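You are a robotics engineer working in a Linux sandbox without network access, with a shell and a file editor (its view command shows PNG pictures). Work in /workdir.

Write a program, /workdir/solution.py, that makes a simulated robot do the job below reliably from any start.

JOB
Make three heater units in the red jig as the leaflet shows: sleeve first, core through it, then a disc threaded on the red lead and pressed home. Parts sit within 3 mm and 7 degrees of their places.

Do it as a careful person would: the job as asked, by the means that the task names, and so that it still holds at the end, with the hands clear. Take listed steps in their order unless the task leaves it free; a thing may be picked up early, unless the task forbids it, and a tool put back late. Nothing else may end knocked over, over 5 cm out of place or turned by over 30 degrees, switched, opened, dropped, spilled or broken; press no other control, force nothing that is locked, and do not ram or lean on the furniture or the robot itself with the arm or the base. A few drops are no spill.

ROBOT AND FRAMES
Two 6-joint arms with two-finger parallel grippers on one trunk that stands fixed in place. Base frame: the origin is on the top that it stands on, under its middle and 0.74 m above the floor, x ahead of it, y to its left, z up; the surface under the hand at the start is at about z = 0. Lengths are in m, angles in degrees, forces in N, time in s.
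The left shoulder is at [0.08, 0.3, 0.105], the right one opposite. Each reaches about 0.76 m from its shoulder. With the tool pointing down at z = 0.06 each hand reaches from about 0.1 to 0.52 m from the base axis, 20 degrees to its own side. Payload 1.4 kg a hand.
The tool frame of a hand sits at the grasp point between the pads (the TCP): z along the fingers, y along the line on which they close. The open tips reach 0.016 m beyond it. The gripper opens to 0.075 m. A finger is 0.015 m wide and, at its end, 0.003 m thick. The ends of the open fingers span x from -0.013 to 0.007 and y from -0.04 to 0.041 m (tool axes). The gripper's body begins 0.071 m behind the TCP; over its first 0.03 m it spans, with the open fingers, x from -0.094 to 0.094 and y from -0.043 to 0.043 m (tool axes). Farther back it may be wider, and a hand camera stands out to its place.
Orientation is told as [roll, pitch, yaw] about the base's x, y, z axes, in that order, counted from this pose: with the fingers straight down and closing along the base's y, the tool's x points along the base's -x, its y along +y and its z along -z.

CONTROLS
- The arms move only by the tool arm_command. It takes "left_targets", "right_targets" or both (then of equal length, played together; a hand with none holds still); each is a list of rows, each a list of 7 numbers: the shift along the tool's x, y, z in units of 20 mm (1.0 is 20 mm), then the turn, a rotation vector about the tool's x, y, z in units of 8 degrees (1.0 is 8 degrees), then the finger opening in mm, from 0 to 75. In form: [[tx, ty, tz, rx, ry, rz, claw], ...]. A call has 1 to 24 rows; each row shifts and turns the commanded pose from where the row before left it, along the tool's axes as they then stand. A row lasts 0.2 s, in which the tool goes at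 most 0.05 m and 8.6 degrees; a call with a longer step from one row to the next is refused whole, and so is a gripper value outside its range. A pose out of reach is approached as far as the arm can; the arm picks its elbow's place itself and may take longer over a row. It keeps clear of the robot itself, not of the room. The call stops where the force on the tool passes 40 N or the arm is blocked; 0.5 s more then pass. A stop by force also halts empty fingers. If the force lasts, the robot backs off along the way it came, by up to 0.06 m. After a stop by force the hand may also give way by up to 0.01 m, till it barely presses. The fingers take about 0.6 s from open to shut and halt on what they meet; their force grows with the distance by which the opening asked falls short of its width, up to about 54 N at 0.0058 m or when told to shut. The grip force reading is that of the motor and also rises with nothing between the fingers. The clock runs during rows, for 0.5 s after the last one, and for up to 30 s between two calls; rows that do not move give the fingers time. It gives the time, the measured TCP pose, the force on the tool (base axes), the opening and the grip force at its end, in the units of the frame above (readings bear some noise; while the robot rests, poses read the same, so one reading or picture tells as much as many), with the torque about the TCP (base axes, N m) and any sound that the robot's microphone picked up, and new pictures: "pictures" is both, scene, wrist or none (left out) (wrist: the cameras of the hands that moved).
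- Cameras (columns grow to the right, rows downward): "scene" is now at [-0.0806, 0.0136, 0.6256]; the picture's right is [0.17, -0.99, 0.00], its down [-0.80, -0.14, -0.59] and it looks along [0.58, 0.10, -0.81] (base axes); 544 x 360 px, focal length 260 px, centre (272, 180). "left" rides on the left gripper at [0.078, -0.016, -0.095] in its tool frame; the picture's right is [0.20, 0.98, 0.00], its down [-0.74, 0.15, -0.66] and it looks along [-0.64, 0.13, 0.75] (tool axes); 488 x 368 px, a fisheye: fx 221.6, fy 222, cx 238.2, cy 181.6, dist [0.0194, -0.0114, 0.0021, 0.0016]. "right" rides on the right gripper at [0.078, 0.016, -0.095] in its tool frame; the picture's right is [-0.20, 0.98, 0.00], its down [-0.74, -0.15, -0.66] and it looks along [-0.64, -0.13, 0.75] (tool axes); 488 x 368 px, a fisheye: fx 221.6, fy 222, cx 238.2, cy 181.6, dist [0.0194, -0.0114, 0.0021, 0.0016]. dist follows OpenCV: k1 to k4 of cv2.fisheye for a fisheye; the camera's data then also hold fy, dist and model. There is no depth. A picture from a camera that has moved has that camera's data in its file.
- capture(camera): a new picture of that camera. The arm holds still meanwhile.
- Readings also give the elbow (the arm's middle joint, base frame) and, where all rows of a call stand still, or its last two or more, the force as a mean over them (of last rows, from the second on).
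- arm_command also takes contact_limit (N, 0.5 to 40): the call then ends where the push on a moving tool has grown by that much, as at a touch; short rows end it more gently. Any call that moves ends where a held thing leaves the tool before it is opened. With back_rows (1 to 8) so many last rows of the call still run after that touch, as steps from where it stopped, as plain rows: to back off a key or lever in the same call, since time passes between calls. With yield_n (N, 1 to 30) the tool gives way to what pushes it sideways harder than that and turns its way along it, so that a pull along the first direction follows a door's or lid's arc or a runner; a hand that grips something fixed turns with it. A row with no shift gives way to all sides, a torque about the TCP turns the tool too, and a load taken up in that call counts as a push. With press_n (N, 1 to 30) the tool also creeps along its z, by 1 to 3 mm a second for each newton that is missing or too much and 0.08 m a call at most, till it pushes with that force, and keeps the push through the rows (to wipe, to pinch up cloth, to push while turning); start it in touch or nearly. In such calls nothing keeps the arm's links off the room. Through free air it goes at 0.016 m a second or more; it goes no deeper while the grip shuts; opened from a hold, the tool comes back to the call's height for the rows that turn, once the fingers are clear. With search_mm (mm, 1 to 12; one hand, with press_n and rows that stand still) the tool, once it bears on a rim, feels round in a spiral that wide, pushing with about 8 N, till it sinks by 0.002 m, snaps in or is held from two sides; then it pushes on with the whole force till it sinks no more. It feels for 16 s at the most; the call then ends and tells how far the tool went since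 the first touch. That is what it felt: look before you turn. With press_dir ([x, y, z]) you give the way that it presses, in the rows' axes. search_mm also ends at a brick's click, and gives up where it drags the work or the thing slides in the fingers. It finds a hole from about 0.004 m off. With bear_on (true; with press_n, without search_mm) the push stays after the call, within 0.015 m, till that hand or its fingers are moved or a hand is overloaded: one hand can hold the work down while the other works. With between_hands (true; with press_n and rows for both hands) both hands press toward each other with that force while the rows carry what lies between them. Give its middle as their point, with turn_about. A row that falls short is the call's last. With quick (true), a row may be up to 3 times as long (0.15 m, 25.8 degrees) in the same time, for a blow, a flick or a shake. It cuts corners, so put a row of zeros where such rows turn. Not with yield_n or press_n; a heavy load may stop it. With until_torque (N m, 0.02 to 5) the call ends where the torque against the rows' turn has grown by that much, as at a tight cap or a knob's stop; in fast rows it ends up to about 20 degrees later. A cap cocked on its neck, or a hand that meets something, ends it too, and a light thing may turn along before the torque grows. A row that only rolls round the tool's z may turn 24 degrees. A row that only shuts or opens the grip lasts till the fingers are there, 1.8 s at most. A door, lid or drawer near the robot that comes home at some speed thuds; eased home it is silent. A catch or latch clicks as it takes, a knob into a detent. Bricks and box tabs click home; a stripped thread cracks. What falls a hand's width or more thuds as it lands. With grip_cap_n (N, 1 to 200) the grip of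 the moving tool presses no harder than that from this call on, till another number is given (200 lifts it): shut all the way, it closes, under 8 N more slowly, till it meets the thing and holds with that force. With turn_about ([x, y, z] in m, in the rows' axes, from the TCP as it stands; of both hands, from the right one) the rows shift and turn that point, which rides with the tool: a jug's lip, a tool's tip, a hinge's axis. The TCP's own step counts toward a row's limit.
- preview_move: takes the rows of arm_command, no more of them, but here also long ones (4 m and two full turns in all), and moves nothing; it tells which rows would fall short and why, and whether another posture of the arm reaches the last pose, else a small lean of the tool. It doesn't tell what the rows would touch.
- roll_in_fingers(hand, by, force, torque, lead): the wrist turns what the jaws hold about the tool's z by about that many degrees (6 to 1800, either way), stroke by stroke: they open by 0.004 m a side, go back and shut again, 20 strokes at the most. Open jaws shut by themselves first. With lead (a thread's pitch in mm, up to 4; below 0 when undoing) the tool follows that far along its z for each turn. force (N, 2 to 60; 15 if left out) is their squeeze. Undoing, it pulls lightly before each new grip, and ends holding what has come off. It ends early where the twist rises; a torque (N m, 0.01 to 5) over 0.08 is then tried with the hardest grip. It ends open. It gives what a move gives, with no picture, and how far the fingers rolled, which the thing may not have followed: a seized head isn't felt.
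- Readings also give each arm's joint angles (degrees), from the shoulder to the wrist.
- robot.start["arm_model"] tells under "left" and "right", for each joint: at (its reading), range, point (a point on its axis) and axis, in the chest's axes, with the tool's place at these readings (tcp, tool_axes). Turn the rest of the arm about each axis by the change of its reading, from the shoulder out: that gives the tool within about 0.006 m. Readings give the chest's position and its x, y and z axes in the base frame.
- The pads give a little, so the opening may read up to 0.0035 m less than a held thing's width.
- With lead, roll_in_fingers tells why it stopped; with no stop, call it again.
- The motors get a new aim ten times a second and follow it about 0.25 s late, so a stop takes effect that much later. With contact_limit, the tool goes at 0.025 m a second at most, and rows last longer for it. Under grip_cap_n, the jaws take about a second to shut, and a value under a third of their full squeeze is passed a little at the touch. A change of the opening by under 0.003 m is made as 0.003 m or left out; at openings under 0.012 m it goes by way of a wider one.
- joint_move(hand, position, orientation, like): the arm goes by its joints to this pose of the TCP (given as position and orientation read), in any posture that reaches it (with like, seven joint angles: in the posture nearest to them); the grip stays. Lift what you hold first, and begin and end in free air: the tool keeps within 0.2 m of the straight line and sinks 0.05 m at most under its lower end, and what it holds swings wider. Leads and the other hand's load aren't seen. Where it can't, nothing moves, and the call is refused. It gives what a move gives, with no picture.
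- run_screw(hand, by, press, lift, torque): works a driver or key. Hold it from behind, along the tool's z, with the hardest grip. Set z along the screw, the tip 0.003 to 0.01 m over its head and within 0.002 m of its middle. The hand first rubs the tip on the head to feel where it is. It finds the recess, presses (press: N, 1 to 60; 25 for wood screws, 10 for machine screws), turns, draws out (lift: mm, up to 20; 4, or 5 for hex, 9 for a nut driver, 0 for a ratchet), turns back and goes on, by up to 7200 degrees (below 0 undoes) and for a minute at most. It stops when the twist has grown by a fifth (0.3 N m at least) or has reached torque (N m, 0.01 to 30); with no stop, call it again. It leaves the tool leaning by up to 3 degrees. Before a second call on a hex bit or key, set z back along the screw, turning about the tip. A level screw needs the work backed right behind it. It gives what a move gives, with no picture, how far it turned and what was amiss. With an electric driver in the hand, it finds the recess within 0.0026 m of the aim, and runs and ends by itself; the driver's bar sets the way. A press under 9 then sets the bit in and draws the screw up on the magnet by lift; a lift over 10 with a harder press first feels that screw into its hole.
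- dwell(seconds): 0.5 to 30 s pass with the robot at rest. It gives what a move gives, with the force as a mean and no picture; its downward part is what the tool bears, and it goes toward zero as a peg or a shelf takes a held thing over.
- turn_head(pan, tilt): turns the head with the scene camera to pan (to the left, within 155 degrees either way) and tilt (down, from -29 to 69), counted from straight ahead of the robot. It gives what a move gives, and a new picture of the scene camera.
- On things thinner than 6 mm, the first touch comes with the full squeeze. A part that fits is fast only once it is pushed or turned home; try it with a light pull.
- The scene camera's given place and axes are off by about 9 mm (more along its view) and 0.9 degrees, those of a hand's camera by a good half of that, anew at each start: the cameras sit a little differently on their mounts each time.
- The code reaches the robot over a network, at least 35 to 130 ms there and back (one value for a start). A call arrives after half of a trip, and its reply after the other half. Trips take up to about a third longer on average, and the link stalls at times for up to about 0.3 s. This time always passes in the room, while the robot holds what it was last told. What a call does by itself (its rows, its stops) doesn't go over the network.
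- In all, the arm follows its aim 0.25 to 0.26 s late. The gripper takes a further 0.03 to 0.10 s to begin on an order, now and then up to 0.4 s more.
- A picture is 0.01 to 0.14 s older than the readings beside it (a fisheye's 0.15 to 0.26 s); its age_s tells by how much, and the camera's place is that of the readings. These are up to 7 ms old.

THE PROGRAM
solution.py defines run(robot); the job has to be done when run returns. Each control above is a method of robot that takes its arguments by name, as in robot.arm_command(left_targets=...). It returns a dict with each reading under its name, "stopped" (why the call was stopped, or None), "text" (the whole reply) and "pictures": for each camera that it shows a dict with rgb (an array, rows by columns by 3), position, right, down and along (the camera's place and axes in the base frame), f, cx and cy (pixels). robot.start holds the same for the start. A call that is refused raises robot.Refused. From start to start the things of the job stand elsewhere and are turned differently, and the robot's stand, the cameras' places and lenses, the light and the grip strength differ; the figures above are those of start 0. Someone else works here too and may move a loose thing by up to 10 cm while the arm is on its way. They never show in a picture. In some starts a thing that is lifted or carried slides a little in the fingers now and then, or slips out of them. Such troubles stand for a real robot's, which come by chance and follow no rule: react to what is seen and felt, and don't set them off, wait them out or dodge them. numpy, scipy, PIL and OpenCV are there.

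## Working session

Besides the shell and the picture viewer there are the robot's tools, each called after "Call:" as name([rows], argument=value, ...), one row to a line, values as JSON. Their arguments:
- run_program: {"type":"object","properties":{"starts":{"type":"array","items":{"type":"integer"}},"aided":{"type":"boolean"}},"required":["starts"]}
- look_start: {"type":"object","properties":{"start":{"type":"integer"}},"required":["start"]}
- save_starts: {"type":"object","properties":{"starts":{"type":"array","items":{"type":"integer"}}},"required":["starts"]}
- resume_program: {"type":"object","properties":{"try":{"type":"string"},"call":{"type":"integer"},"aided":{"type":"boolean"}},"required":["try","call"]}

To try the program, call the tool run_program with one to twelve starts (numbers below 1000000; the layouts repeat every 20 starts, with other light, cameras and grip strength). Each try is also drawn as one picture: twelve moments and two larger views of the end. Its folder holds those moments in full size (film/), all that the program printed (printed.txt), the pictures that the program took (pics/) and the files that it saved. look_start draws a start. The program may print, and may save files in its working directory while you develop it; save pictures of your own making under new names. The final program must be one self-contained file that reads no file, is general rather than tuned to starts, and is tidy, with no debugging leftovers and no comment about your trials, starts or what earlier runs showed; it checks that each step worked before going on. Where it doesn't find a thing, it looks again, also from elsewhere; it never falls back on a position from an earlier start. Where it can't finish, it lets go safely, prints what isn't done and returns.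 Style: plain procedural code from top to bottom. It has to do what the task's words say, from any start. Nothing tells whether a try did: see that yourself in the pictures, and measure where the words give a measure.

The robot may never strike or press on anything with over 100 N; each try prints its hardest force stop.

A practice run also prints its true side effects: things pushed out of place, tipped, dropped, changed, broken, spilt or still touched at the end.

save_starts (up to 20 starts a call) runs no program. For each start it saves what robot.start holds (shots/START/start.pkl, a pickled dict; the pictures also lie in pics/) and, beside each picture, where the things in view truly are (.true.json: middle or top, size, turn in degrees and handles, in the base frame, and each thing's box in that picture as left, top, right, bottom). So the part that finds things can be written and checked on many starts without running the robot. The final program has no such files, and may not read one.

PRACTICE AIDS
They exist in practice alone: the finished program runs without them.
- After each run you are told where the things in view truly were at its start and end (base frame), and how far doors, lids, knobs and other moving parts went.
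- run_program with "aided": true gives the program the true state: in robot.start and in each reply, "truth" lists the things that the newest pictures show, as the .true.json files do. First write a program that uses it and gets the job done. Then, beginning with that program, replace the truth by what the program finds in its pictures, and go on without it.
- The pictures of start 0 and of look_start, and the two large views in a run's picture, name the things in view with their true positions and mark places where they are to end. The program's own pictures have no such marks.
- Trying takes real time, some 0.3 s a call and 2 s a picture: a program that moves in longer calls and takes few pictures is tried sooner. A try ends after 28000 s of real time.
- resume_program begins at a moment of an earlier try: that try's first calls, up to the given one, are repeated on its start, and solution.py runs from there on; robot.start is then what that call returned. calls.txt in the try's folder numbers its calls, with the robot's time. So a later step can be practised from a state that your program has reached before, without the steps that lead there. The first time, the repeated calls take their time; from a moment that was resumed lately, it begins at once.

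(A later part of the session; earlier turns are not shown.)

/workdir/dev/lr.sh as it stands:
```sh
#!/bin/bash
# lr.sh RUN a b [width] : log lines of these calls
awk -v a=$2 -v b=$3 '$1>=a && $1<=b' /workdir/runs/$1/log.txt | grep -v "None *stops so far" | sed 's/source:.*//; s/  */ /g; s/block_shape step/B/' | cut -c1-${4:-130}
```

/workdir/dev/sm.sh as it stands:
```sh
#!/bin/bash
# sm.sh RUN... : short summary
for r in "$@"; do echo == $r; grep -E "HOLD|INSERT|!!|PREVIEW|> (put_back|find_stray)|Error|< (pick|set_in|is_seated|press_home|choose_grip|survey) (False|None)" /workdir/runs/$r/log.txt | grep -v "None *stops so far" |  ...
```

Call:
run_program(starts=[0,8,9,10,11,12,13,14,16,17,18,19], aided=true)

```text
start 0: the program ran to its end; ended at 916 s after 992 calls; force stops 0; side effects: none; picture: runs/017_start0/film.png
truly, at the start (base frame, m): large sleeve middle [0.334, -0.19, 0.019], turned -123.0 degrees; large core middle [0.476, -0.094, 0.047], turned -120.0 degrees; large sleeve middle [0.306, -0.234, 0.019], turned -123.0 degrees; large core middle [0.454, -0.141, 0.047], turned -111.0 degrees; large sleeve middle [0.278, -0.278, 0.019], turned -123.0 degrees; large core middle [0.435, -0.189, 0.047], turned -102.0 degrees; large disc middle [0.296, 0.24, 0.008], turned -66.0 degrees; large disc middle [0.356, 0.204, 0.008], turned -66.0 degrees; large disc middle [0.385, 0.27, 0.008], turned -66.0 degrees; shallow disc tray middle [0.348, 0.234, 0.008], turned -64.0 degrees; sleeve holder middle [0.306, -0.234, 0.008], turned -123.0 degrees; core holder middle [0.455, -0.142, 0.013], turned -113.0 degrees; small carton middle [0.697, 0.4, 0.05], turned -86.0 degrees; leaflet middle [0.64, -0.07, 0.133], turned -95.0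 degrees; small carton middle [0.707, -0.42, 0.04], turned -93.0 degrees
truly, at the end (base frame, m): large sleeve middle [0.327, -0.02, 0.031], turned -105.0 degrees; large core middle [0.328, 0.034, 0.047], turned -88.0 degrees; large sleeve middle [0.327, 0.035, 0.031], turned -86.0 degrees; large core middle [0.326, -0.019, 0.046], turned 180.0 degrees; large sleeve middle [0.327, -0.075, 0.031], turned -80.0 degrees; large core middle [0.329, -0.074, 0.046], turned -80.0 degrees; large disc middle [0.329, -0.074, 0.061], turned -53.0 degrees; large disc middle [0.325, -0.019, 0.061], turned -47.0 degrees; large disc middle [0.329, 0.034, 0.061], turned -63.0 degrees; sleeve holder middle [0.306, -0.234, 0.008], turned -123.0 degrees; shallow disc tray middle [0.349, 0.233, 0.008], turned -64.0 degrees; core holder middle [0.454, -0.143, 0.013], turned -113.0 degrees; small carton middle [0.697, 0.4, 0.05], turned -86.0 degrees; small carton middle [0.707, -0.42, 0.04], turned -93.0 degrees
units [3, 3, 3]
calls 974 time 915.7 cpu 63

start 8: the program ran to its end; ended at 655 s after 630 calls; force stops 0; side effects: none; picture: runs/017_start8/film.png
truly, at the start (base frame, m): large core middle [0.369, 0.117, 0.047], turned -98.0 degrees; large core middle [0.366, 0.066, 0.047], turned -89.0 degrees; large core middle [0.367, 0.014, 0.047], turned -80.0 degrees; large disc middle [0.237, 0.537, 0.008], turned -120.0 degrees; large disc middle [0.242, 0.467, 0.008], turned -120.0 degrees; large disc middle [0.312, 0.482, 0.008], turned -120.0 degrees; leaflet middle [0.526, 0.214, 0.133], turned -85.0 degrees; core holder middle [0.367, 0.065, 0.013], turned -91.0 degrees; small carton middle [0.607, -0.17, 0.04], turned -93.0 degrees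; shallow disc tray middle [0.262, 0.49, 0.008], turned -118.0 degrees; sleeve holder middle [0.16, 0.015, 0.008], turned -74.0 degrees; small carton middle [0.597, 0.65, 0.05], turned -86.0 degrees
truly, at the end (base frame, m): large sleeve middle [0.227, 0.23, 0.031], turned -37.0 degrees; large core middle [0.228, 0.176, 0.047], turned -90.0 degrees; large sleeve middle [0.227, 0.175, 0.031], turned 46.0 degrees; large core middle [0.228, 0.229, 0.047], turned -82.0 degrees; large sleeve middle [0.227, 0.285, 0.031], turned 106.0 degrees; large core middle [0.228, 0.286, 0.046], turned -70.0 degrees; large disc middle [0.228, 0.229, 0.061], turned 179.0 degrees; large disc middle [0.228, 0.177, 0.061], turned -171.0 degrees; large disc middle [0.229, 0.287, 0.061], turned -123.0 degrees; shallow disc tray middle [0.262, 0.49, 0.008], turned -118.0 degrees; yellow tray middle [0.177, -0.685, 0.013], turned -90.0 degrees; small carton middle [0.607, -0.17, 0.04], turned -93.0 degrees; packet middle [0.227, -0.835, 0.015], turned -76.0 degrees; small carton middle [0.597, 0.65, 0.05], turned -86.0 degrees
units [3, 3, 3]
calls 610 time 654.8 cpu 46

start 9: the program ran to its end; ended at 623 s after 587 calls; force stops 0; side effects: none; picture: runs/017_start9/film.png
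truly, at the start (base frame, m): large core middle [0.419, 0.019, 0.047], turned -101.0 degrees; large core middle [0.413, -0.032, 0.047], turned -92.0 degrees; large core middle [0.411, -0.084, 0.047], turned -83.0 degrees; large disc middle [0.2, 0.373, 0.008], turned -73.0 degrees; large disc middle [0.255, 0.329, 0.008], turned -73.0 degrees; large disc middle [0.292, 0.39, 0.008], turned -73.0 degrees; shallow disc tray middle [0.252, 0.359, 0.008], turned -71.0 degrees; leaflet middle [0.651, 0.209, 0.133], turned -89.0 degrees; core holder middle [0.414, -0.033, 0.013], turned -94.0 degrees; small carton middle [0.707, -0.22, 0.04], turned -93.0 degrees; sleeve holder middle [0.21, -0.051, 0.008], turned -120.0 degrees; small carton middle [0.697, 0.6, 0.05], turned -86.0 degrees
truly, at the end (base frame, m): large sleeve middle [0.327, 0.235, 0.031], turned -98.0 degrees; large core middle [0.328, 0.235, 0.047], turned -100.0 degrees; large sleeve middle [0.327, 0.18, 0.031], turned -90.0 degrees; large core middle [0.327, 0.179, 0.047], turned 0.0 degrees; large sleeve middle [0.327, 0.125, 0.031], turned -90.0 degrees; large core middle [0.326, 0.126, 0.046], turned -91.0 degrees; large disc middle [0.328, 0.235, 0.061], turned -142.0 degrees; large disc middle [0.327, 0.179, 0.061], turned -103.0 degrees; large disc middle [0.325, 0.127, 0.061], turned -92.0 degrees; shallow disc tray middle [0.252, 0.36, 0.008], turned -71.0 degrees; yellow tray middle [0.277, -0.735, 0.013], turned -90.0 degrees; sleeve holder middle [0.21, -0.05, 0.008], turned -120.0 degrees; core holder middle [0.414, -0.033, 0.013], turned -94.0 degrees
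units [3, 3, 3]
calls 569 time 622.6 cpu 42

start 10: the program ran to its end; ended at 625 s after 618 calls; force stops 0; side effects: none; picture: runs/017_start10/film.png
truly, at the start (base frame, m): large sleeve middle [0.303, -0.124, 0.019], turned -91.0 degrees; large core middle [0.472, -0.051, 0.047], turned -106.0 degrees; large sleeve middle [0.301, -0.176, 0.019], turned -91.0 degrees; large core middle [0.463, -0.102, 0.047], turned -97.0 degrees; large sleeve middle [0.3, -0.228, 0.019], turned -91.0 degrees; large core middle [0.456, -0.154, 0.047], turned -88.0 degrees; large disc middle [0.215, 0.378, 0.008], turned -80.0 degrees; large disc middle [0.264, 0.327, 0.008], turned -80.0 degrees; large disc middle [0.309, 0.383, 0.008], turned -80.0 degrees; shallow disc tray middle [0.264, 0.357, 0.008], turned -78.0 degrees; sleeve holder middle [0.301, -0.176, 0.008], turned -91.0 degrees; core holder middle [0.463, -0.103, 0.013], turned -99.0 degrees; small carton middle [0.707, -0.32, 0.04], turned -93.0 degrees; leaflet middle [0.641, 0.026, 0.133], turned -88.0 degrees; small carton middle [0.697, 0.5, 0.05], turned -86.0 degrees
truly, at the end (base frame, m): large sleeve middle [0.327, 0.025, 0.031], turned -75.0 degrees; large core middle [0.328, 0.136, 0.047], turned -94.0 degrees; large sleeve middle [0.327, 0.08, 0.031], turned -90.0 degrees; large core middle [0.328, 0.079, 0.047], turned -90.0 degrees; large sleeve middle [0.327, 0.135, 0.031], turned -76.0 degrees; large core middle [0.327, 0.027, 0.046], turned -75.0 degrees; large disc middle [0.327, 0.027, 0.061], turned -143.0 degrees; large disc middle [0.329, 0.136, 0.061], turned -118.0 degrees; large disc middle [0.328, 0.079, 0.061], turned -99.0 degrees; shallow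 disc tray middle [0.264, 0.358, 0.008], turned -79.0 degrees; sleeve holder middle [0.301, -0.177, 0.008], turned -91.0 degrees; core holder middle [0.463, -0.103, 0.013], turned -99.0 degrees; yellow tray middle [0.277, -0.835, 0.013], turned -90.0 degrees; small carton middle [0.697, 0.5, 0.05], turned -86.0 degrees; small carton middle [0.707, -0.32, 0.04], turned -93.0 degrees
units [3, 3, 3]
calls 600 time 625.3 cpu 44

start 11: the program ran to its end; ended at 616 s after 616 calls; force stops 0; side effects: none; picture: runs/017_start11/film.png
truly, at the start (base frame, m): large core middle [0.425, 0.028, 0.047], turned -97.0 degrees; large core middle [0.423, -0.024, 0.047], turned -88.0 degrees; large core middle [0.425, -0.076, 0.047], turned -79.0 degrees; large disc middle [0.263, 0.427, 0.008], turned -118.0 degrees; large disc middle [0.272, 0.357, 0.008], turned -118.0 degrees; large disc middle [0.341, 0.375, 0.008], turned -118.0 degrees; shallow disc tray middle [0.29, 0.381, 0.008], turned -116.0 degrees; leaflet middle [0.578, 0.212, 0.133], turned -90.0 degrees; small carton middle [0.607, -0.22, 0.04], turned -93.0 degrees; core holder middle [0.424, -0.025, 0.013], turned -90.0 degrees; small carton middle [0.597, 0.6, 0.05], turned -86.0 degrees; sleeve holder middle [0.152, 0.041, 0.008], turned -57.0 degrees
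truly, at the end (base frame, m): large sleeve middle [0.227, 0.18, 0.031], turned 44.0 degrees; large core middle [0.226, 0.125, 0.047], turned -91.0 degrees; large sleeve middle [0.227, 0.125, 0.031], turned 44.0 degrees; large core middle [0.226, 0.234, 0.046], turned 10.0 degrees; large sleeve middle [0.227, 0.235, 0.031], turned 60.0 degrees; large core middle [0.228, 0.18, 0.047], turned -90.0 degrees; large disc middle [0.229, 0.18, 0.061], turned -146.0 degrees; large disc middle [0.225, 0.234, 0.061], turned -136.0 degrees; large disc middle [0.225, 0.125, 0.061], turned -136.0 degrees; shallow disc tray middle [0.29, 0.381, 0.008], turned -116.0 degrees; yellow tray middle [0.177, -0.735, 0.013], turned -90.0 degrees; small carton middle [0.607, -0.22, 0.04], turned -93.0 degrees; small carton middle [0.597, 0.6, 0.05], turned -86.0 degrees
units [3, 3, 3]
calls 596 time 615.5 cpu 47

start 12: the program ran to its end; ended at 678 s after 649 calls; force stops 0; side effects: none; picture: runs/017_start12/film.png
truly, at the start (base frame, m): large core middle [0.414, -0.241, 0.047], turned -109.0 degrees; large sleeve middle [0.252, -0.217, 0.019], turned -66.0 degrees; large core middle [0.402, -0.291, 0.047], turned -100.0 degrees; large sleeve middle [0.273, -0.264, 0.019], turned -66.0 degrees; large core middle [0.393, -0.342, 0.047], turned -91.0 degrees; large disc middle [0.313, 0.25, 0.008], turned -114.0 degrees; large disc middle [0.326, 0.181, 0.008], turned -114.0 degrees; large disc middle [0.394, 0.204, 0.008], turned -114.0 degrees; core holder middle [0.403, -0.292, 0.013], turned -102.0 degrees; shallow disc tray middle [0.343, 0.207, 0.008], turned -112.0 degrees; sleeve holder middle [0.252, -0.217, 0.008], turned -66.0 degrees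; small carton middle [0.697, 0.4, 0.05], turned -86.0 degrees; small carton middle [0.707, -0.42, 0.04], turned -93.0 degrees; leaflet middle [0.643, 0.013, 0.133], turned -97.0 degrees
truly, at the end (base frame, m): large sleeve middle [0.327, -0.075, 0.031], turned -90.0 degrees; large core middle [0.328, 0.036, 0.047], turned -90.0 degrees; large sleeve middle [0.327, -0.02, 0.031], turned -45.0 degrees; large core middle [0.326, -0.074, 0.046], turned -90.0 degrees; large sleeve middle [0.327, 0.035, 0.031], turned -66.0 degrees; large core middle [0.328, -0.019, 0.047], turned -91.0 degrees; large disc middle [0.328, 0.037, 0.061], turned -124.0 degrees; large disc middle [0.325, -0.073, 0.061], turned -95.0 degrees; large disc middle [0.328, -0.019, 0.061], turned -93.0 degrees; core holder middle [0.403, -0.292, 0.013], turned -102.0 degrees; sleeve holder middle [0.253, -0.218, 0.008], turned -66.0 degrees; shallow disc tray middle [0.343, 0.207, 0.008], turned -112.0 degrees; small carton middle [0.697, 0.4, 0.05], turned -86.0 degrees; small carton middle [0.707, -0.42, 0.04], turned -93.0 degrees
units [3, 3, 3]
calls 629 time 677.6 cpu 47

start 13: the program ran to its end; ended at 605 s after 585 calls; force stops 0; side effects: none; picture: runs/017_start13/film.png
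truly, at the start (base frame, m): large core middle [0.518, -0.146, 0.047], turned -94.0 degrees; large core middle [0.522, -0.25, 0.047], turned -76.0 degrees; large disc middle [0.36, 0.279, 0.008], turned -95.0 degrees; large disc middle [0.395, 0.217, 0.008], turned -95.0 degrees; shallow disc tray middle [0.402, 0.247, 0.008], turned -93.0 degrees; core holder middle [0.519, -0.198, 0.013], turned -87.0 degrees; sleeve holder middle [0.202, -0.148, 0.008], turned -69.0 degrees; small carton middle [0.697, 0.4, 0.05], turned -86.0 degrees; small carton middle [0.707, -0.42, 0.04], turned -93.0 degrees; leaflet middle [0.665, -0.02, 0.133], turned -89.0 degrees
truly, at the end (base frame, m): large sleeve middle [0.327, 0.035, 0.031], turned -90.0 degrees; large core middle [0.328, 0.036, 0.046], turned -90.0 degrees; large sleeve middle [0.327, -0.075, 0.031], turned -80.0 degrees; large core middle [0.328, -0.02, 0.047], turned -91.0 degrees; large sleeve middle [0.327, -0.02, 0.031], turned -53.0 degrees; large core middle [0.327, -0.073, 0.046], turned -80.0 degrees; large disc middle [0.328, -0.02, 0.061], turned -97.0 degrees; large disc middle [0.327, -0.073, 0.061], turned -85.0 degrees; large disc middle [0.328, 0.037, 0.061], turned -96.0 degrees; shallow disc tray middle [0.402, 0.247, 0.008], turned -93.0 degrees; sleeve holder middle [0.202, -0.148, 0.008], turned -69.0 degrees; core holder middle [0.519, -0.198, 0.013], turned -87.0 degrees; small carton middle [0.697, 0.4, 0.05], turned -86.0 degrees; small carton middle [0.707, -0.42, 0.04], turned -93.0 degrees
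units [3, 3, 3]
calls 567 time 604.6 cpu 43

start 14: the program ran to its end; ended at 635 s after 621 calls; force stops 0; side effects: none; picture: runs/017_start14/film.png
truly, at the start (base frame, m): large core middle [0.481, 0.032, 0.047], turned -128.0 degrees; large core middle [0.452, -0.011, 0.047], turned -119.0 degrees; large core middle [0.427, -0.057, 0.047], turned -110.0 degrees; large disc middle [0.349, 0.473, 0.008], turned -75.0 degrees; shallow disc tray middle [0.4, 0.457, 0.008], turned -73.0 degrees; leaflet middle [0.656, 0.209, 0.133], turned -92.0 degrees; core holder middle [0.453, -0.012, 0.013], turned -121.0 degrees; small carton middle [0.707, -0.22, 0.04], turned -93.0 degrees; sleeve holder middle [0.23, -0.006, 0.008], turned -108.0 degrees; small carton middle [0.697, 0.6, 0.05], turned -86.0 degrees
truly, at the end (base frame, m): large sleeve middle [0.327, 0.18, 0.031], turned -90.0 degrees; large core middle [0.326, 0.236, 0.046], turned -97.0 degrees; large sleeve middle [0.327, 0.235, 0.031], turned -98.0 degrees; large core middle [0.328, 0.179, 0.047], turned -90.0 degrees; large sleeve middle [0.327, 0.125, 0.031], turned -91.0 degrees; large core middle [0.328, 0.124, 0.047], turned -91.0 degrees; large disc middle [0.326, 0.237, 0.061], turned -114.0 degrees; large disc middle [0.328, 0.124, 0.061], turned -94.0 degrees; large disc middle [0.328, 0.178, 0.061], turned -104.0 degrees; shallow disc tray middle [0.399, 0.456, 0.008], turned -73.0 degrees; yellow tray middle [0.277, -0.735, 0.013], turned -90.0 degrees
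units [3, 3, 3]
calls 603 time 635.2 cpu 44

start 16: the program ran to its end; ended at 681 s after 628 calls; force stops 0; side effects: none; picture: runs/017_start16/film.png
truly, at the start (base frame, m): large core middle [0.485, -0.107, 0.047], turned -74.0 degrees; large core middle [0.504, -0.156, 0.047], turned -65.0 degrees; large disc middle [0.35, 0.308, 0.008], turned -83.0 degrees; large disc middle [0.397, 0.256, 0.008], turned -83.0 degrees; large disc middle [0.443, 0.31, 0.008], turned -83.0 degrees; shallow disc tray middle [0.398, 0.286, 0.008], turned -81.0 degrees; core holder middle [0.505, -0.156, 0.013], turned -67.0 degrees; sleeve holder middle [0.208, -0.115, 0.008], turned -95.0 degrees; small carton middle [0.707, -0.32, 0.04], turned -93.0 degrees; leaflet middle [0.676, 0.08, 0.133], turned -90.0 degrees; small carton middle [0.697, 0.5, 0.05], turned -86.0 degrees
truly, at the end (base frame, m): large sleeve middle [0.327, 0.135, 0.031], turned -78.0 degrees; large core middle [0.326, 0.026, 0.046], turned -80.0 degrees; large sleeve middle [0.327, 0.025, 0.031], turned -90.0 degrees; large core middle [0.326, 0.136, 0.046], turned -78.0 degrees; large sleeve middle [0.327, 0.08, 0.031], turned -81.0 degrees; large core middle [0.325, 0.08, 0.046], turned -81.0 degrees; large disc middle [0.325, 0.136, 0.061], turned -89.0 degrees; large disc middle [0.325, 0.027, 0.061], turned -74.0 degrees; large disc middle [0.325, 0.08, 0.061], turned -80.0 degrees; shallow disc tray middle [0.399, 0.289, 0.008], turned -81.0 degrees; sleeve holder middle [0.208, -0.113, 0.008], turned -95.0 degrees; core holder middle [0.505, -0.156, 0.013], turned -67.0 degrees; yellow tray middle [0.277, -0.835, 0.013], turned -90.0 degrees; small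 carton middle [0.697, 0.5, 0.05], turned -86.0 degrees; small carton middle [0.707, -0.32, 0.04], turned -93.0 degrees
units [3, 3, 3]
calls 610 time 680.5 cpu 43

start 17: the program ran to its end; ended at 670 s after 677 calls; force stops 0; side effects: none; picture: runs/017_start17/film.png
truly, at the start (base frame, m): large sleeve middle [0.352, -0.149, 0.019], turned -76.0 degrees; large core middle [0.516, -0.075, 0.047], turned -93.0 degrees; large sleeve middle [0.365, -0.199, 0.019], turned -76.0 degrees; large core middle [0.518, -0.127, 0.047], turned -84.0 degrees; large sleeve middle [0.378, -0.25, 0.019], turned -76.0 degrees; large disc middle [0.341, 0.322, 0.008], turned -94.0 degrees; large disc middle [0.376, 0.261, 0.008], turned -94.0 degrees; large disc middle [0.433, 0.305, 0.008], turned -94.0 degrees; shallow disc tray middle [0.384, 0.29, 0.008], turned -92.0 degrees; sleeve holder middle [0.365, -0.199, 0.008], turned -76.0 degrees; core holder middle [0.519, -0.127, 0.013], turned -86.0 degrees; small carton middle [0.707, -0.32, 0.04], turned -93.0 degrees; leaflet middle [0.674, 0.11, 0.133], turned -90.0 degrees; small carton middle [0.697, 0.5, 0.05], turned -86.0 degrees
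truly, at the end (base frame, m): large sleeve middle [0.327, 0.025, 0.031], turned -86.0 degrees; large core middle [0.328, 0.026, 0.046], turned -90.0 degrees; large sleeve middle [0.327, 0.08, 0.031], turned -74.0 degrees; large core middle [0.328, 0.134, 0.047], turned -79.0 degrees; large sleeve middle [0.327, 0.135, 0.031], turned -75.0 degrees; large core middle [0.328, 0.08, 0.047], turned -90.0 degrees; large disc middle [0.328, 0.134, 0.061], turned -107.0 degrees; large disc middle [0.329, 0.08, 0.061], turned -86.0 degrees; large disc middle [0.328, 0.027, 0.061], turned -95.0 degrees; shallow disc tray middle [0.383, 0.29, 0.008], turned -92.0 degrees; sleeve holder middle [0.366, -0.198, 0.008], turned -76.0 degrees; core holder middle [0.519, -0.127, 0.013], turned -86.0 degrees; small carton middle [0.697, 0.5, 0.05], turned -86.0 degrees; yellow tray middle [0.277, -0.835, 0.013], turned -90.0 degrees; small carton middle [0.707, -0.32, 0.04], turned -93.0 degrees
units [3, 3, 3]
calls 659 time 669.7 cpu 44

start 18: the program ran to its end; ended at 623 s after 629 calls; force stops 0; side effects: none; picture: runs/017_start18/film.png
truly, at the start (base frame, m): large core middle [0.52, -0.024, 0.047], turned -123.0 degrees; large core middle [0.496, -0.069, 0.047], turned -114.0 degrees; large core middle [0.475, -0.117, 0.047], turned -105.0 degrees; large disc middle [0.209, 0.463, 0.008], turned -75.0 degrees; large disc middle [0.263, 0.417, 0.008], turned -75.0 degrees; large disc middle [0.301, 0.477, 0.008], turned -75.0 degrees; shallow disc tray middle [0.26, 0.448, 0.008], turned -73.0 degrees; core holder middle [0.496, -0.07, 0.013], turned -116.0 degrees; small carton middle [0.707, -0.22, 0.04], turned -93.0 degrees; sleeve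 holder middle [0.213, -0.01, 0.008], turned -118.0 degrees
truly, at the end (base frame, m): large sleeve middle [0.327, 0.235, 0.031], turned -86.0 degrees; large core middle [0.326, 0.18, 0.046], turned -90.0 degrees; large sleeve middle [0.327, 0.18, 0.031], turned -83.0 degrees; large core middle [0.326, 0.125, 0.047], turned -91.0 degrees; large sleeve middle [0.327, 0.125, 0.031], turned -82.0 degrees; large core middle [0.326, 0.236, 0.046], turned -91.0 degrees; large disc middle [0.325, 0.125, 0.061], turned -135.0 degrees; large disc middle [0.325, 0.18, 0.061], turned -105.0 degrees; large disc middle [0.325, 0.236, 0.061], turned -116.0 degrees; shallow disc tray middle [0.26, 0.447, 0.008], turned -73.0 degrees; yellow tray middle [0.277, -0.735, 0.013], turned -90.0 degrees; leaflet middle [0.635, 0.268, 0.133], turned -81.0 degrees
units [3, 3, 3]
calls 611 time 622.4 cpu 44

start 19: the program ran to its end; ended at 630 s after 629 calls; force stops 0; side effects: none; picture: runs/017_start19/film.png
truly, at the start (base frame, m): large core middle [0.405, -0.002, 0.047], turned -107.0 degrees; large core middle [0.394, -0.053, 0.047], turned -98.0 degrees; large core middle [0.386, -0.104, 0.047], turned -89.0 degrees; large disc middle [0.259, 0.302, 0.008], turned -72.0 degrees; large disc middle [0.315, 0.259, 0.008], turned -72.0 degrees; large disc middle [0.35, 0.321, 0.008], turned -72.0 degrees; shallow disc tray middle [0.31, 0.289, 0.008], turned -70.0 degrees; sleeve holder middle [0.231, -0.174, 0.008], turned -99.0 degrees; leaflet middle [0.643, 0.168, 0.133], turned -90.0 degrees; core holder middle [0.395, -0.054, 0.013], turned -100.0 degrees; small carton middle [0.707, -0.32, 0.04], turned -93.0 degrees; small carton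 middle [0.697, 0.5, 0.05], turned -86.0 degrees
truly, at the end (base frame, m): large sleeve middle [0.327, 0.025, 0.031], turned -90.0 degrees; large core middle [0.326, 0.026, 0.046], turned -91.0 degrees; large sleeve middle [0.327, 0.135, 0.031], turned -91.0 degrees; large core middle [0.326, 0.135, 0.047], turned -1.0 degrees; large sleeve middle [0.327, 0.08, 0.031], turned -79.0 degrees; large core middle [0.326, 0.081, 0.046], turned -80.0 degrees; large disc middle [0.325, 0.081, 0.061], turned -93.0 degrees; large disc middle [0.325, 0.026, 0.061], turned -64.0 degrees; large disc middle [0.325, 0.136, 0.061], turned -83.0 degrees; shallow disc tray middle [0.31, 0.289, 0.008], turned -70.0 degrees; sleeve holder middle [0.231, -0.174, 0.008], turned -99.0 degrees; core holder middle [0.395, -0.054, 0.013], turned -100.0 degrees; small carton middle [0.697, 0.5, 0.05], turned -86.0 degrees; yellow tray middle [0.277, -0.835, 0.013], turned -90.0 degrees; leaflet middle [0.643, 0.168, 0.133], turned -90.0 degrees; small carton middle [0.707, -0.32, 0.04], turned -93.0 degrees
units [3, 3, 3]
calls 611 time 629.7 cpu 43
```

```bash
cd /workdir/dev; for s in 0 8 9 10 11 12 13 14 16 17 18 19; do N=100 ./sm.sh 017_start$s | awk '/HOLD/{ if ($0 ~ /tilt ([4-9]|[1-9][0-9])/) print; next} /INSERT/{ for(i=1;i<=NF;i++) if($i=="seat") v=$(i+1); if (v>2) print; next} {print}'; done
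```

```text
== 017_start0
235 258.3 INSERT core above seat 41.7 lean 20 miss [ 1.2 -0.4] F [-0.2 -0.5 6.9] true [327. -21.] z45 tilt 4
248 270.7 HOLD core d [ 0.1 -0.0 0.0] [0. 0. 0.] mouth [ 0.1 0.7 14.0] true [326. -7.] z31 tilt 4
268 283.8 INSERT core above seat 40.8 lean 20 miss [ 1.3 -0.1] F [-0.7 1.5 6.6] true [327. -20.] z45 tilt 4
281 296.5 HOLD core d [-0.0 -0.1 -0.0] [0. 0. 0.] mouth [ 0.2 0.4 14.0] true [325. -7.] z31 tilt 4
293 304.5 INSERT core offset [ 1.3 -0.0 0. ] above seat 41.3 lean 20 miss [1.8 0.5] F [ 0.2 -0.5 7.4] true [327. -20.] z45 tilt 3
306 316.9 HOLD core d [0.0 0.1 0.0] [0. 0. 0.] mouth [ 0.3 0.3 14.0] true [325. -7.] z31 tilt 4
391 393.2 INSERT core above seat 26.6 lean 25 miss [0.8 0.7] F [-1.1 -1. 9.5] true [322. 35.] z30 tilt 8
405 407.2 HOLD core d [-1.2 -0.3 -0.0] [0. 0. 0.] mouth [-54.6 0.6 14.1] true [323. 22.] z31 tilt 7
433 427.0 INSERT core above seat 24.9 lean 25 miss [-1.1 0.7] F [-0.2 0.7 8.1] true [322. 35.] z29 tilt 7
448 442.1 HOLD core d [ 0.1 -0.0 0.0] [0. 0. 0.] mouth [-54.8 0.3 14.0] true [323. 21.] z31 tilt 7
469 456.1 INSERT core offset [ 1.3 -0.0 0. ] above seat 41.2 lean 25 miss [ 1.3 -0.4] F [-0.6 0.9 6.1] true [324. 35.] z45 tilt 7
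483 469.2 HOLD core d [-0.3 0.0 0.0] [0. 0. 0.] mouth [-54.8 0.2 14.0] true [322. 22.] z31 tilt 7
513 491.2 INSERT core offset [-1.3 0.0 0. ] above seat 24.3 lean 25 miss [-0.5 0.3] F [-0.4 -0.7 8.8] true [322. 35.] z29 tilt 7
527 505.3 HOLD core d [-0.4 0.0 -0.0] [0. 0. 0.] mouth [-55.0 0.5 14.0] true [323. 21.] z31 tilt 7
549 521.1 INSERT core offset [0.0 1.3 0. ] above seat 20.4 lean 25 miss [-0.5 0.3] F [-1.1 0.4 7.6] true [323. 36.] z24 tilt 6
563 535.2 HOLD core d [ 0.0 -0.1 -0.0] [0. 0. 0.] mouth [-54.9 0.2 14.0] true [322. 22.] z31 tilt 6
576 543.7 INSERT core offset [-0.0 -1.3 0. ] above seat 41.7 lean 25 miss [ 1.3 -1.1] F [-0.4 0.4 4.6] true [325. 34.] z45 tilt 6
591 557.8 HOLD core d [-0.7 0.2 0.1] [0. 0. 0.] mouth [-55.0 0.1 14.0] true [323. 21.] z31 tilt 6
626 582.3 INSERT core offset [ 2.6 -0.0 0. ] above seat 26.8 lean 25 miss [ 3.8 -0.4] F [-1.6 0.1 9.6] true [328. 35.] z31 tilt 6
642 598.0 HOLD core d [-0.1 -0.0 0.0] [0. 0. 0.] mouth [-55.0 0.3 14.0] true [325. 21.] z31 tilt 6
== 017_start8
298 351.7 INSERT core above seat 40.9 lean 20 miss [1.7 0.9] F [-1. 0.6 8.8] true [229. 232.] z45 tilt 1
== 017_start9
== 017_start10
== 017_start11
== 017_start12
244 277.7 INSERT core above seat 40.5 lean 30 miss [ 2.1 -0.2] F [-1.1 0.1 8.3] true [329. -75.] z45 tilt 1
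== 017_start13
== 017_start14
596 622.2 INSERT disc above seat 2.4 lean 20 miss [2.3 0.2] F [-0.7 -0.5 8.7] true [328. 236.] z57 tilt 1
== 017_start16
== 017_start17
== 017_start18
378 401.4 INSERT core above seat 26.4 lean 35 miss [ 2.5 -1.4] F [-3.1 1.3 11.9] true [330. 179.] z31 tilt 1
== 017_start19
```

View /workdir/runs/017_start0/film.png

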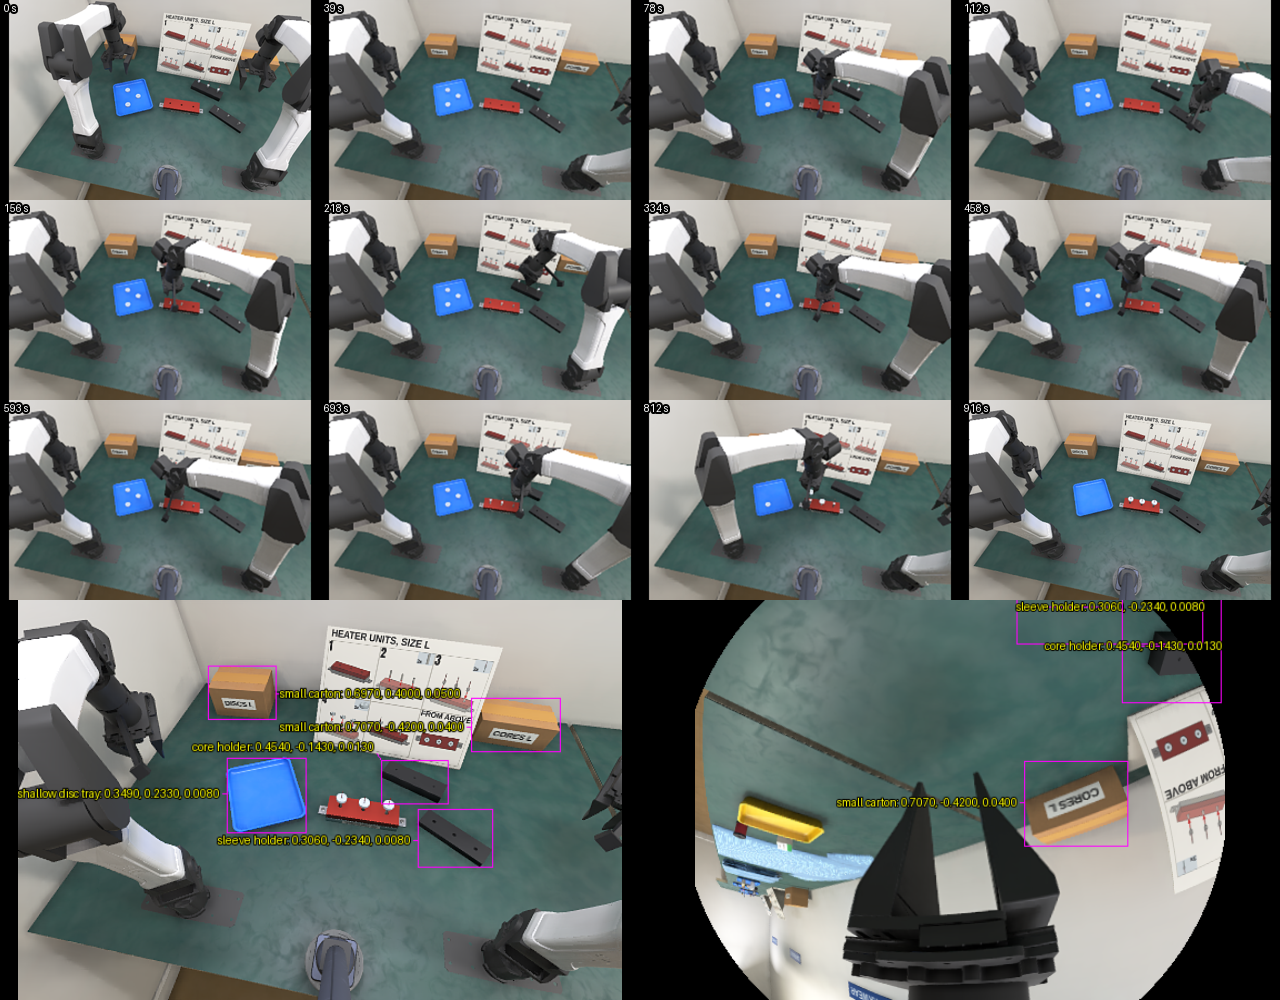

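```bash
cd /workdir/dev; N=100 ./sm.sh 017_start0 | grep -E "^ ?(2[0-3]|3[4-9]|6[4-9])" ; cat th.py; ./lr.sh 017_start0 345 392 | cut -c1-200
```

```text
 69 93.3 INSERT sleeve above seat -1.5 lean 20 miss [ 0.8 -0.2] F [-0.9 0.1 11.5] true [327. -20.] z16 tilt 0
212 243.1 HOLD core d [-2.6 0.0 -0.3] [0. 3.2 0. ] mouth [ 0.3 0.7 14.0] true [326. -8.] z31 tilt 1
235 258.3 INSERT core above seat 41.7 lean 20 miss [ 1.2 -0.4] F [-0.2 -0.5 6.9] true [327. -21.] z45 tilt 4
370 377.9 HOLD core d [-5.3 0.2 1.7] [0. 7.0 0. ] mouth [-54.7 -0.1 13.9] true [321. 21.] z31 tilt 1
391 393.2 INSERT core above seat 26.6 lean 25 miss [0.8 0.7] F [-1.1 -1. 9.5] true [322. 35.] z30 tilt 8
642 598.0 HOLD core d [-0.1 -0.0 0.0] [0. 0. 0.] mouth [-55.0 0.3 14.0] true [325. 21.] z31 tilt 6
683 628.6 INSERT core offset [-2.6 0.0 0. ] above seat 1.4 lean 25 miss [2.0 0.2 ] F [0.6 0.9 3.6] true [325. 35.] z5 tilt 3
"""th.py RUN kind a-b : truth of the part nearest the active tool, at pictures"""
import pickle,sys,numpy as np
np.set_printoptions(precision=1,suppress=True,linewidth=200)
D=pickle.load(open(f'/workdir/runs/{sys.argv[1]}/dbg.pkl','rb'));T=D['truth'];kind=sys.argv[2]
for a in sys.argv[3:]:
    lo,hi=(map(int,a.split('-')) if '-' in a else (int(a),int(a)))
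    for n in range(lo,hi+1):
        if n in T and n in D['pics']:
            tool=D['pics'][n]['tool'];ts=[t for t in T[n] if t['name'].endswith(kind)]
            if not ts: print(n,'-');continue
            t=min(ts,key=lambda t:np.linalg.norm(np.array(t['centre'])-tool[:3,3]))
            c=np.array(t['centre'])
            print(n,'centre',c*1e3,'in tool',tool[:3,:3].T@(c-tool[:3,3])*1e3,'z',np.array(t['foot_top_z'])*1e3,'tilt',t['tilt'],'yaw',t['yaw'],'lean %.1f'%np.degrees(np.arccos(-tool[2,2])))
345 352.5 fit pic345 B [-0.75 -0.03 0.19] [-0.26 -0.1 -0.5 ] sh 0.77 seen 1.00 sw -0.07 sc 101
346 353.9 . right 2 lag [ 3.47 -1.36 2.26] [0.6 -0.3 0.8] 0.03 0
347 354.6 . right 1 lag [ 3.54 -1.07 1.31] [-0.2 1.1 0.5] 0.03 0
348 354.6 fit pic348 B [ 3.21 0.86 -1.98] [-0.15 0.6 0.54] sh 0.81 seen 1.00 sw 0.06 sc 95
349 355.6 . right 1 lag [ 2.65 -0.79 0.18] [1.4 0.9 0.6] 0.03 0
350 356.4 . right 1 lag [ 3.19 -1.15 -0.2 ] [-1.4 -0.7 -0.5] 0.03 0.1
351 356.4 fit pic351 B [2.47 2.93 0.52] [ 0.3 0.07 -0.1 ] sh 0.81 seen 0.98 sw 0.18 sc 95
352 357.4 . right 1 lag [ 2.87 -0.58 -0.09] [1 1 -0.5] 0.03 0.1
353 357.4 fit pic353 B [ 1.26 -0.47 0.27] [-0.14 0.52 0.56] sh 0.80 seen 0.99 sw 0.20 sc 95
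354 359.1 . right 4 lag [ 4.07 -0.18 0.31] [-0.8 -0.6 -0.2] 0.0078 54
355 361.5 . right 9 lag [ 3.93 -0.94 1.5 ] [-2.3 -1.2 0] 0.0078 53.9
355 361.5 < pick <21.3 0.0 53.6|y180.0 z-27.3,-0.0>
355 361.5 > set_in core {cost:2.595 hand:right lean:25 pick:-33.99 set:-0.6383 hole:0 
356 365.5 . right 17 lag [ 3.67 -0.84 1.23] [0.2 1.1 -0.2] 0.0078 53.5
357 365.5 fit pic357 B [ 1.1 0.47 -0.72] [ 0.16 0.44 -0.06] sh 0.88 seen 1.00 sw 0.16 sc 125
357 365.5 fit pic357 B [-0.9 2.47 2.09] [ 0.16 0.43 -0.7 ] sh 0.87 seen 1.00 sw 0.16 sc 125
357 365.5 fit pic357 sleeve step [ 0.21 -0.12 -0.01] [ 0.08 0.03 -0. ] sh 0.95 seen 1.00 sw 0.51 sc 27
358 367.5 . right 3 lag [ 3.06 -1.07 0.83] [-0.6 1.2 0.1] 0.0078 53.9
359 368.7 . right 3 lag [ 3.59 -1.25 2.47] [-0.2 -0.1 1] 0.0078 53.7
360 369.5 . right 1 lag [ 3.29 -1.25 1.97] [-0.6 0 -0.2] 0.0078 53.8
361 370.2 . right 1 lag [ 3.19 -1.05 2.17] [0 0.6 0.8] 0.0078 53.8
362 371.0 . right 1 lag [ 3.09 -1.05 1.57] [-0.1 0.5 0.7] 0.0078 54.1
363 371.8 . right 1 lag [ 3.09 -1.05 1.47] [-1.4 -0.9 -0.3] 0.0078 53.8
364 372.6 . right 1 lag [ 3.49 -0.75 1.57] [0.2 0.2 -0.1] 0.0078 54.1
365 373.3 . right 1 lag [ 3.49 -1.25 1.07] [0.3 1 -0.7] 0.0078 53.7
366 374.1 . right 1 lag [ 3.19 -0.95 2.17] [-0.2 0 2] 0.0078 53.5
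367 374.9 . right 1 lag [ 3.69 -1.55 3.57] [-0.1 1.3 4.9] 0.0078 54
368 376.0 . right 3 lag [ 3.69 -1.55 3.57] [-0.1 1 4.6] 0.0078 53.9
369 376.0 fit pic369 B [-0.32 0.07 -0.33] [-0.63 -0.05 -0.1 ] sh 0.89 seen 1.00 sw 0.33 sc 127
369 376.0 fit pic369 end_shape step [-0. -0.66 -2.77] [ 0.43 -0. -0. ] sh 0.95 seen 1.00 sw 0.11 sc 22
370 377.9 . right 5 lag [ 3.57 -0.91 0.59] [-0.9 0.7 0.2] 0.0078 54.4
370 377.9 HOLD core d [-5.37 0.2 1.76] [0. 7.07 0. ] mouth [-54.78 -0.14 13.99] true [321. 21.] z31 tilt 1
371 379.1 . right 3 lag [ 3.07 -0.78 0.93] [1.3 1.7 0.4] 0.0078 54.3
372 379.9 . right 1 lag [ 3.28 -0.66 0.9 ] [0.8 0 -0.4] 0.0078 54.1
373 379.9 fit pic373 B [-1.16 -0.48 -0.05] [ 0.05 -0. 0.13] sh 0.90 seen 1.00 sw 0.38 sc 128
374 380.9 . right 1 lag [ 3. -0.92 2.13] [-0.7 0.3 -0.3] 0.0078 54.3
375 381.7 . right 1 lag [ 3.32 -1.47 2.08] [0.2 0.3 -0.5] 0.0078 53
376 382.4 . right 1 lag [ 2.79 -1.2 2. ] [-0.3 0.4 0.5] 0.0078 54
377 382.4 fit pic377 B [-0.27 -0.72 0.07] [-0.1 0.01 0.1 ] sh 0.88 seen 1.00 sw 0.39 sc 126
378 383.6 . right 1 lag [ 3.19 -0.5 1.9 ] [-0.6 -0.4 0.4] 0.0078 53.9
379 384.4 . right 1 lag [ 2.79 -0.8 1.2 ] [-0.4 -1.1 -0.2] 0.0078 54.5
380 385.1 . right 1 lag [ 3.19 -0.9 1.7 ] [0.8 0.9 0.4] 0.0078 53.3
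381 385.9 . right 1 lag [ 3.29 -0.8 1.3 ] [0.2 -0.1 1.5] 0.0078 53.9
382 386.7 . right 1 lag [ 2.89 -0.6 1.8 ] [-0.2 -0.4 0.9] 0.0078 54.3
383 387.4 . right 1 lag [ 3.69 -0.6 2.4 ] [0.2 0.4 -0.6] 0.0078 53.9
384 388.2 . right 1 lag [ 3.09 -0.8 1.97] [0.8 -0.3 1.2] 0.0078 54.4
385 389.0 . right 1 lag [ 3.59 -0.9 1.94] [0.6 0.1 0.7] 0.0078 54.1
386 389.7 . right 1 lag [ 3.29 -1.3 3.11] [0.7 0.3 1.6] 0.0078 54.2
387 390.5 . right 1 lag [ 3.39 -1.3 3.08] [-1.8 -0.6 2.5] 0.0078 53.5
388 391.3 . right 1 lag [ 3.39 -1.5 5.05] [-2.1 -1.5 7.3] 0.0078 53.7
389 392.0 . right 1 lag [ 3.7 -1.41 7.42] [-2.1 -2.1 9.6] 0.0078 53.9
390 393.2 . right 3 lag [ 3.7 -1.41 7.42] [-1.1 -1 9.5] 0.0078 54.2
391 393.2 fit pic391 B [ 1.3 0.52 -0.44] [-0.23 0.07 -0.1 ] sh 0.88 seen 1.00 sw 0.34 sc 126
391 393.2 INSERT core offset [0. 0. 0.] above seat 26.6 lean 25 miss [0.85 0.74] F [-1.1 -1. 9.5] true [322. 35.] z30 tilt 8
392 395.8 . right 9 lag [ 3.67 -1.06 1.2 ] [-0.1 -1.4 0.9] 0.0078 54
```

```bash
cd /workdir/dev; cat > holds.py <<'E'
import re,sys,glob
for r in sys.argv[1:]:
    out=[];first=False
    for l in open(f'/workdir/runs/{r}/log.txt'):
        if '> set_in' in l: first=True; lean=re.search(r'lean:(\d+)',l)[1]; hand=re.search(r'hand:(\w)',l)[1]
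        if 'HOLD' in l and first:
            first=False
            m=re.search(r'HOLD (\w+) d \[(.*?)\] \[(.*?)\]',l); d=list(map(float,m[2].split())); t=re.search(r'tilt (\d+)',l)
            a=list(map(float,m[3].split()))
            out.append('%s%s%s %4.1f %4.1f%s%s'%(m[1][0],hand,lean,d[0],d[2],'*%.0f'%a[1] if abs(a[1])>2 else '',' T'+t[1] if t and int(t[1])>2 else ''))
    print(r[4:].ljust(8),'|'.join(out))
E
python3 holds.py $(cd ../runs; ls -d 016* 017*)
```

```text
start15  sr40 -3.4  1.6|sr30 -0.5  1.0|sl15 -2.5  3.8|cr40 -1.9  1.0|cr35 -3.6  1.2 T3|cl25 -4.2  3.2|dl0  0.8  0.1|dl20  0.6 -0.1|dl15  0.7 -0.4
start3   sl25 -2.8  2.6|sl10 -0.2  2.0|sl20 -0.8  2.5|cl30 -2.2  0.9|cl15 -2.7  1.4 T3|cl25 -2.6  2.0|dl15  0.5  0.1|dl20  0.7  0.7|dl20  0.5 -0.6
start4   sr20  0.6 -0.1|sr20 -0.2  1.4|sr20 -1.1  2.9|cr30 -0.4  0.5|cr20 -3.1  1.5|cr25 -2.3  1.1|dl20  0.7 -1.3|dl20  0.7 -0.1|dl20  0.7 -0.2
start5   sr35 -4.6  2.5|sr45 -3.1  1.4|sl20 -2.2  3.8|cl10 -1.9  1.0|cl15 -1.3  0.7|cl25 -5.1  3.0|dl10  0.6 -0.1|dl10  0.5  0.2|dl20  0.5 -0.1
start6   sr20 -0.1  0.1|sr15 -0.1  0.4|sr20 -1.7  1.8|cr30 -1.5  1.6|cr25 -3.3  2.1|cr25 -2.6  2.1|dl20  0.8 -1.0|dl20  1.0 -0.4*-2|dl20  1.0 -0.1
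start7   sl20 -0.5  2.0|sr20 -2.1  3.6|sr20 -0.0  1.3|cr30 -1.5  3.2|cr25 -3.2  0.9|cr20 -4.0  4.0|dl20  0.8 -0.5|dl20  0.9 -0.1|dl20  0.8 -0.5
start0   sr20 -1.8  1.0|sr20  0.6  1.6|sr20 -2.1  2.8|cr20 -2.6 -0.3*3|cr25 -5.4  1.8*7|cr20 -3.7  2.3|dl20  0.6  0.3|dl20  0.2 -0.5*3 T3|dl25  0.5 -0.7
start10  sr20 -0.1  1.9|sr20 -1.6  1.6|sr20  0.7 -0.1|cr30 -1.1  2.1|cl30 -4.5  3.5|cr20 -2.7  1.9|dl15  0.8 -0.3*-2|dl20  0.5 -0.2|dl20  0.4 -0.2
start11  sl20 -0.7  2.3|sl20 -4.0  1.6|sl20 -1.2  2.0|cl20 -1.7  0.9|cl30 -5.2  3.4|cl25 -6.0  3.9|dl20  0.8 -0.2|dl20  0.8 -0.3|dl15  0.8  0.8
start12  sr20 -0.9  1.0|sr15  0.0 -0.2|sr20 -3.4  2.9|cr30 -1.1  0.4|cr25 -1.7  1.4|cr25 -1.9  2.0|dl20  0.6  0.6|dl20  0.7 -0.8|dl20  0.6 -0.3
start13  sr20 -2.5  1.4|sr20  0.9  0.4|sr20 -0.3  0.4|cr30 -1.2  0.1|cr25 -3.3  3.3|cr20 -3.4  1.4|dl20  0.6 -0.4|dl20  0.6 -0.5|dl20  0.6 -0.6
start14  sl20 -2.0  1.1|sl20  0.1 -0.2|sl20 -1.6  1.6|cl25 -0.0  0.7|cl25 -5.2  2.4|cl20 -1.7  0.3|dl20  0.6  1.0|dl20  0.4 -0.8|dl20  0.5  0.6
start16  sl20 -1.3  1.5|sl20 -1.1  2.0|sl20 -0.8  1.2|cr30 -0.6 -0.1|cr20 -1.9  0.8|cr20 -2.1  2.5|dl20  0.5 -0.4|dl20  0.6  0.3|dl20  0.5 -0.8
start17  sr20 -0.7  1.0|sr20 -0.6  0.3|sr20 -3.1  3.8|cr30  0.0  1.0 T3|cr25 -4.0  2.8|cr25 -3.4  2.1|dl20  0.8 -1.2*-3|dl20  0.9 -0.4|dl20  0.9 -0.1
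start18  sl20  1.0  1.1|sl20 -0.7  0.3|sl20 -2.6  2.1|cl35 -1.8  0.0|cl40 -3.9  2.1|cl35 -4.4  0.6|dl20  0.7 -0.2|dl20  0.6  0.0|dl20  0.5  0.2
start19  sr20 -1.4  2.4|sl20  0.3  0.8|sl25  2.2  0.7|cl20 -0.5  0.1|cr20 -1.3  1.0|cl25 -3.3  3.4|dl15  0.8 -0.1*-2|dl20  0.4 -0.5|dl20  0.7  0.1
start8   sl20 -1.0  1.5|sl20  1.8  1.6*-4 T3|sl20 -1.7  1.7|cl10 -1.6  1.8|cl20 -1.3 -0.7|cl25 -2.3  3.6|dl10  1.2  0.0*-4|dl20  1.0 -0.5*-3|dl15  1.0 -0.9*-4
start9   sl20 -1.4  2.1|sl20  0.2  0.1|sl20 -1.0  1.6|cl25  0.1  1.0|cl30 -4.3  2.2|cl20 -2.2  0.8|dl15  0.8  0.5*-2|dl15  0.6 -1.1|dl20  0.6 -0.0
```

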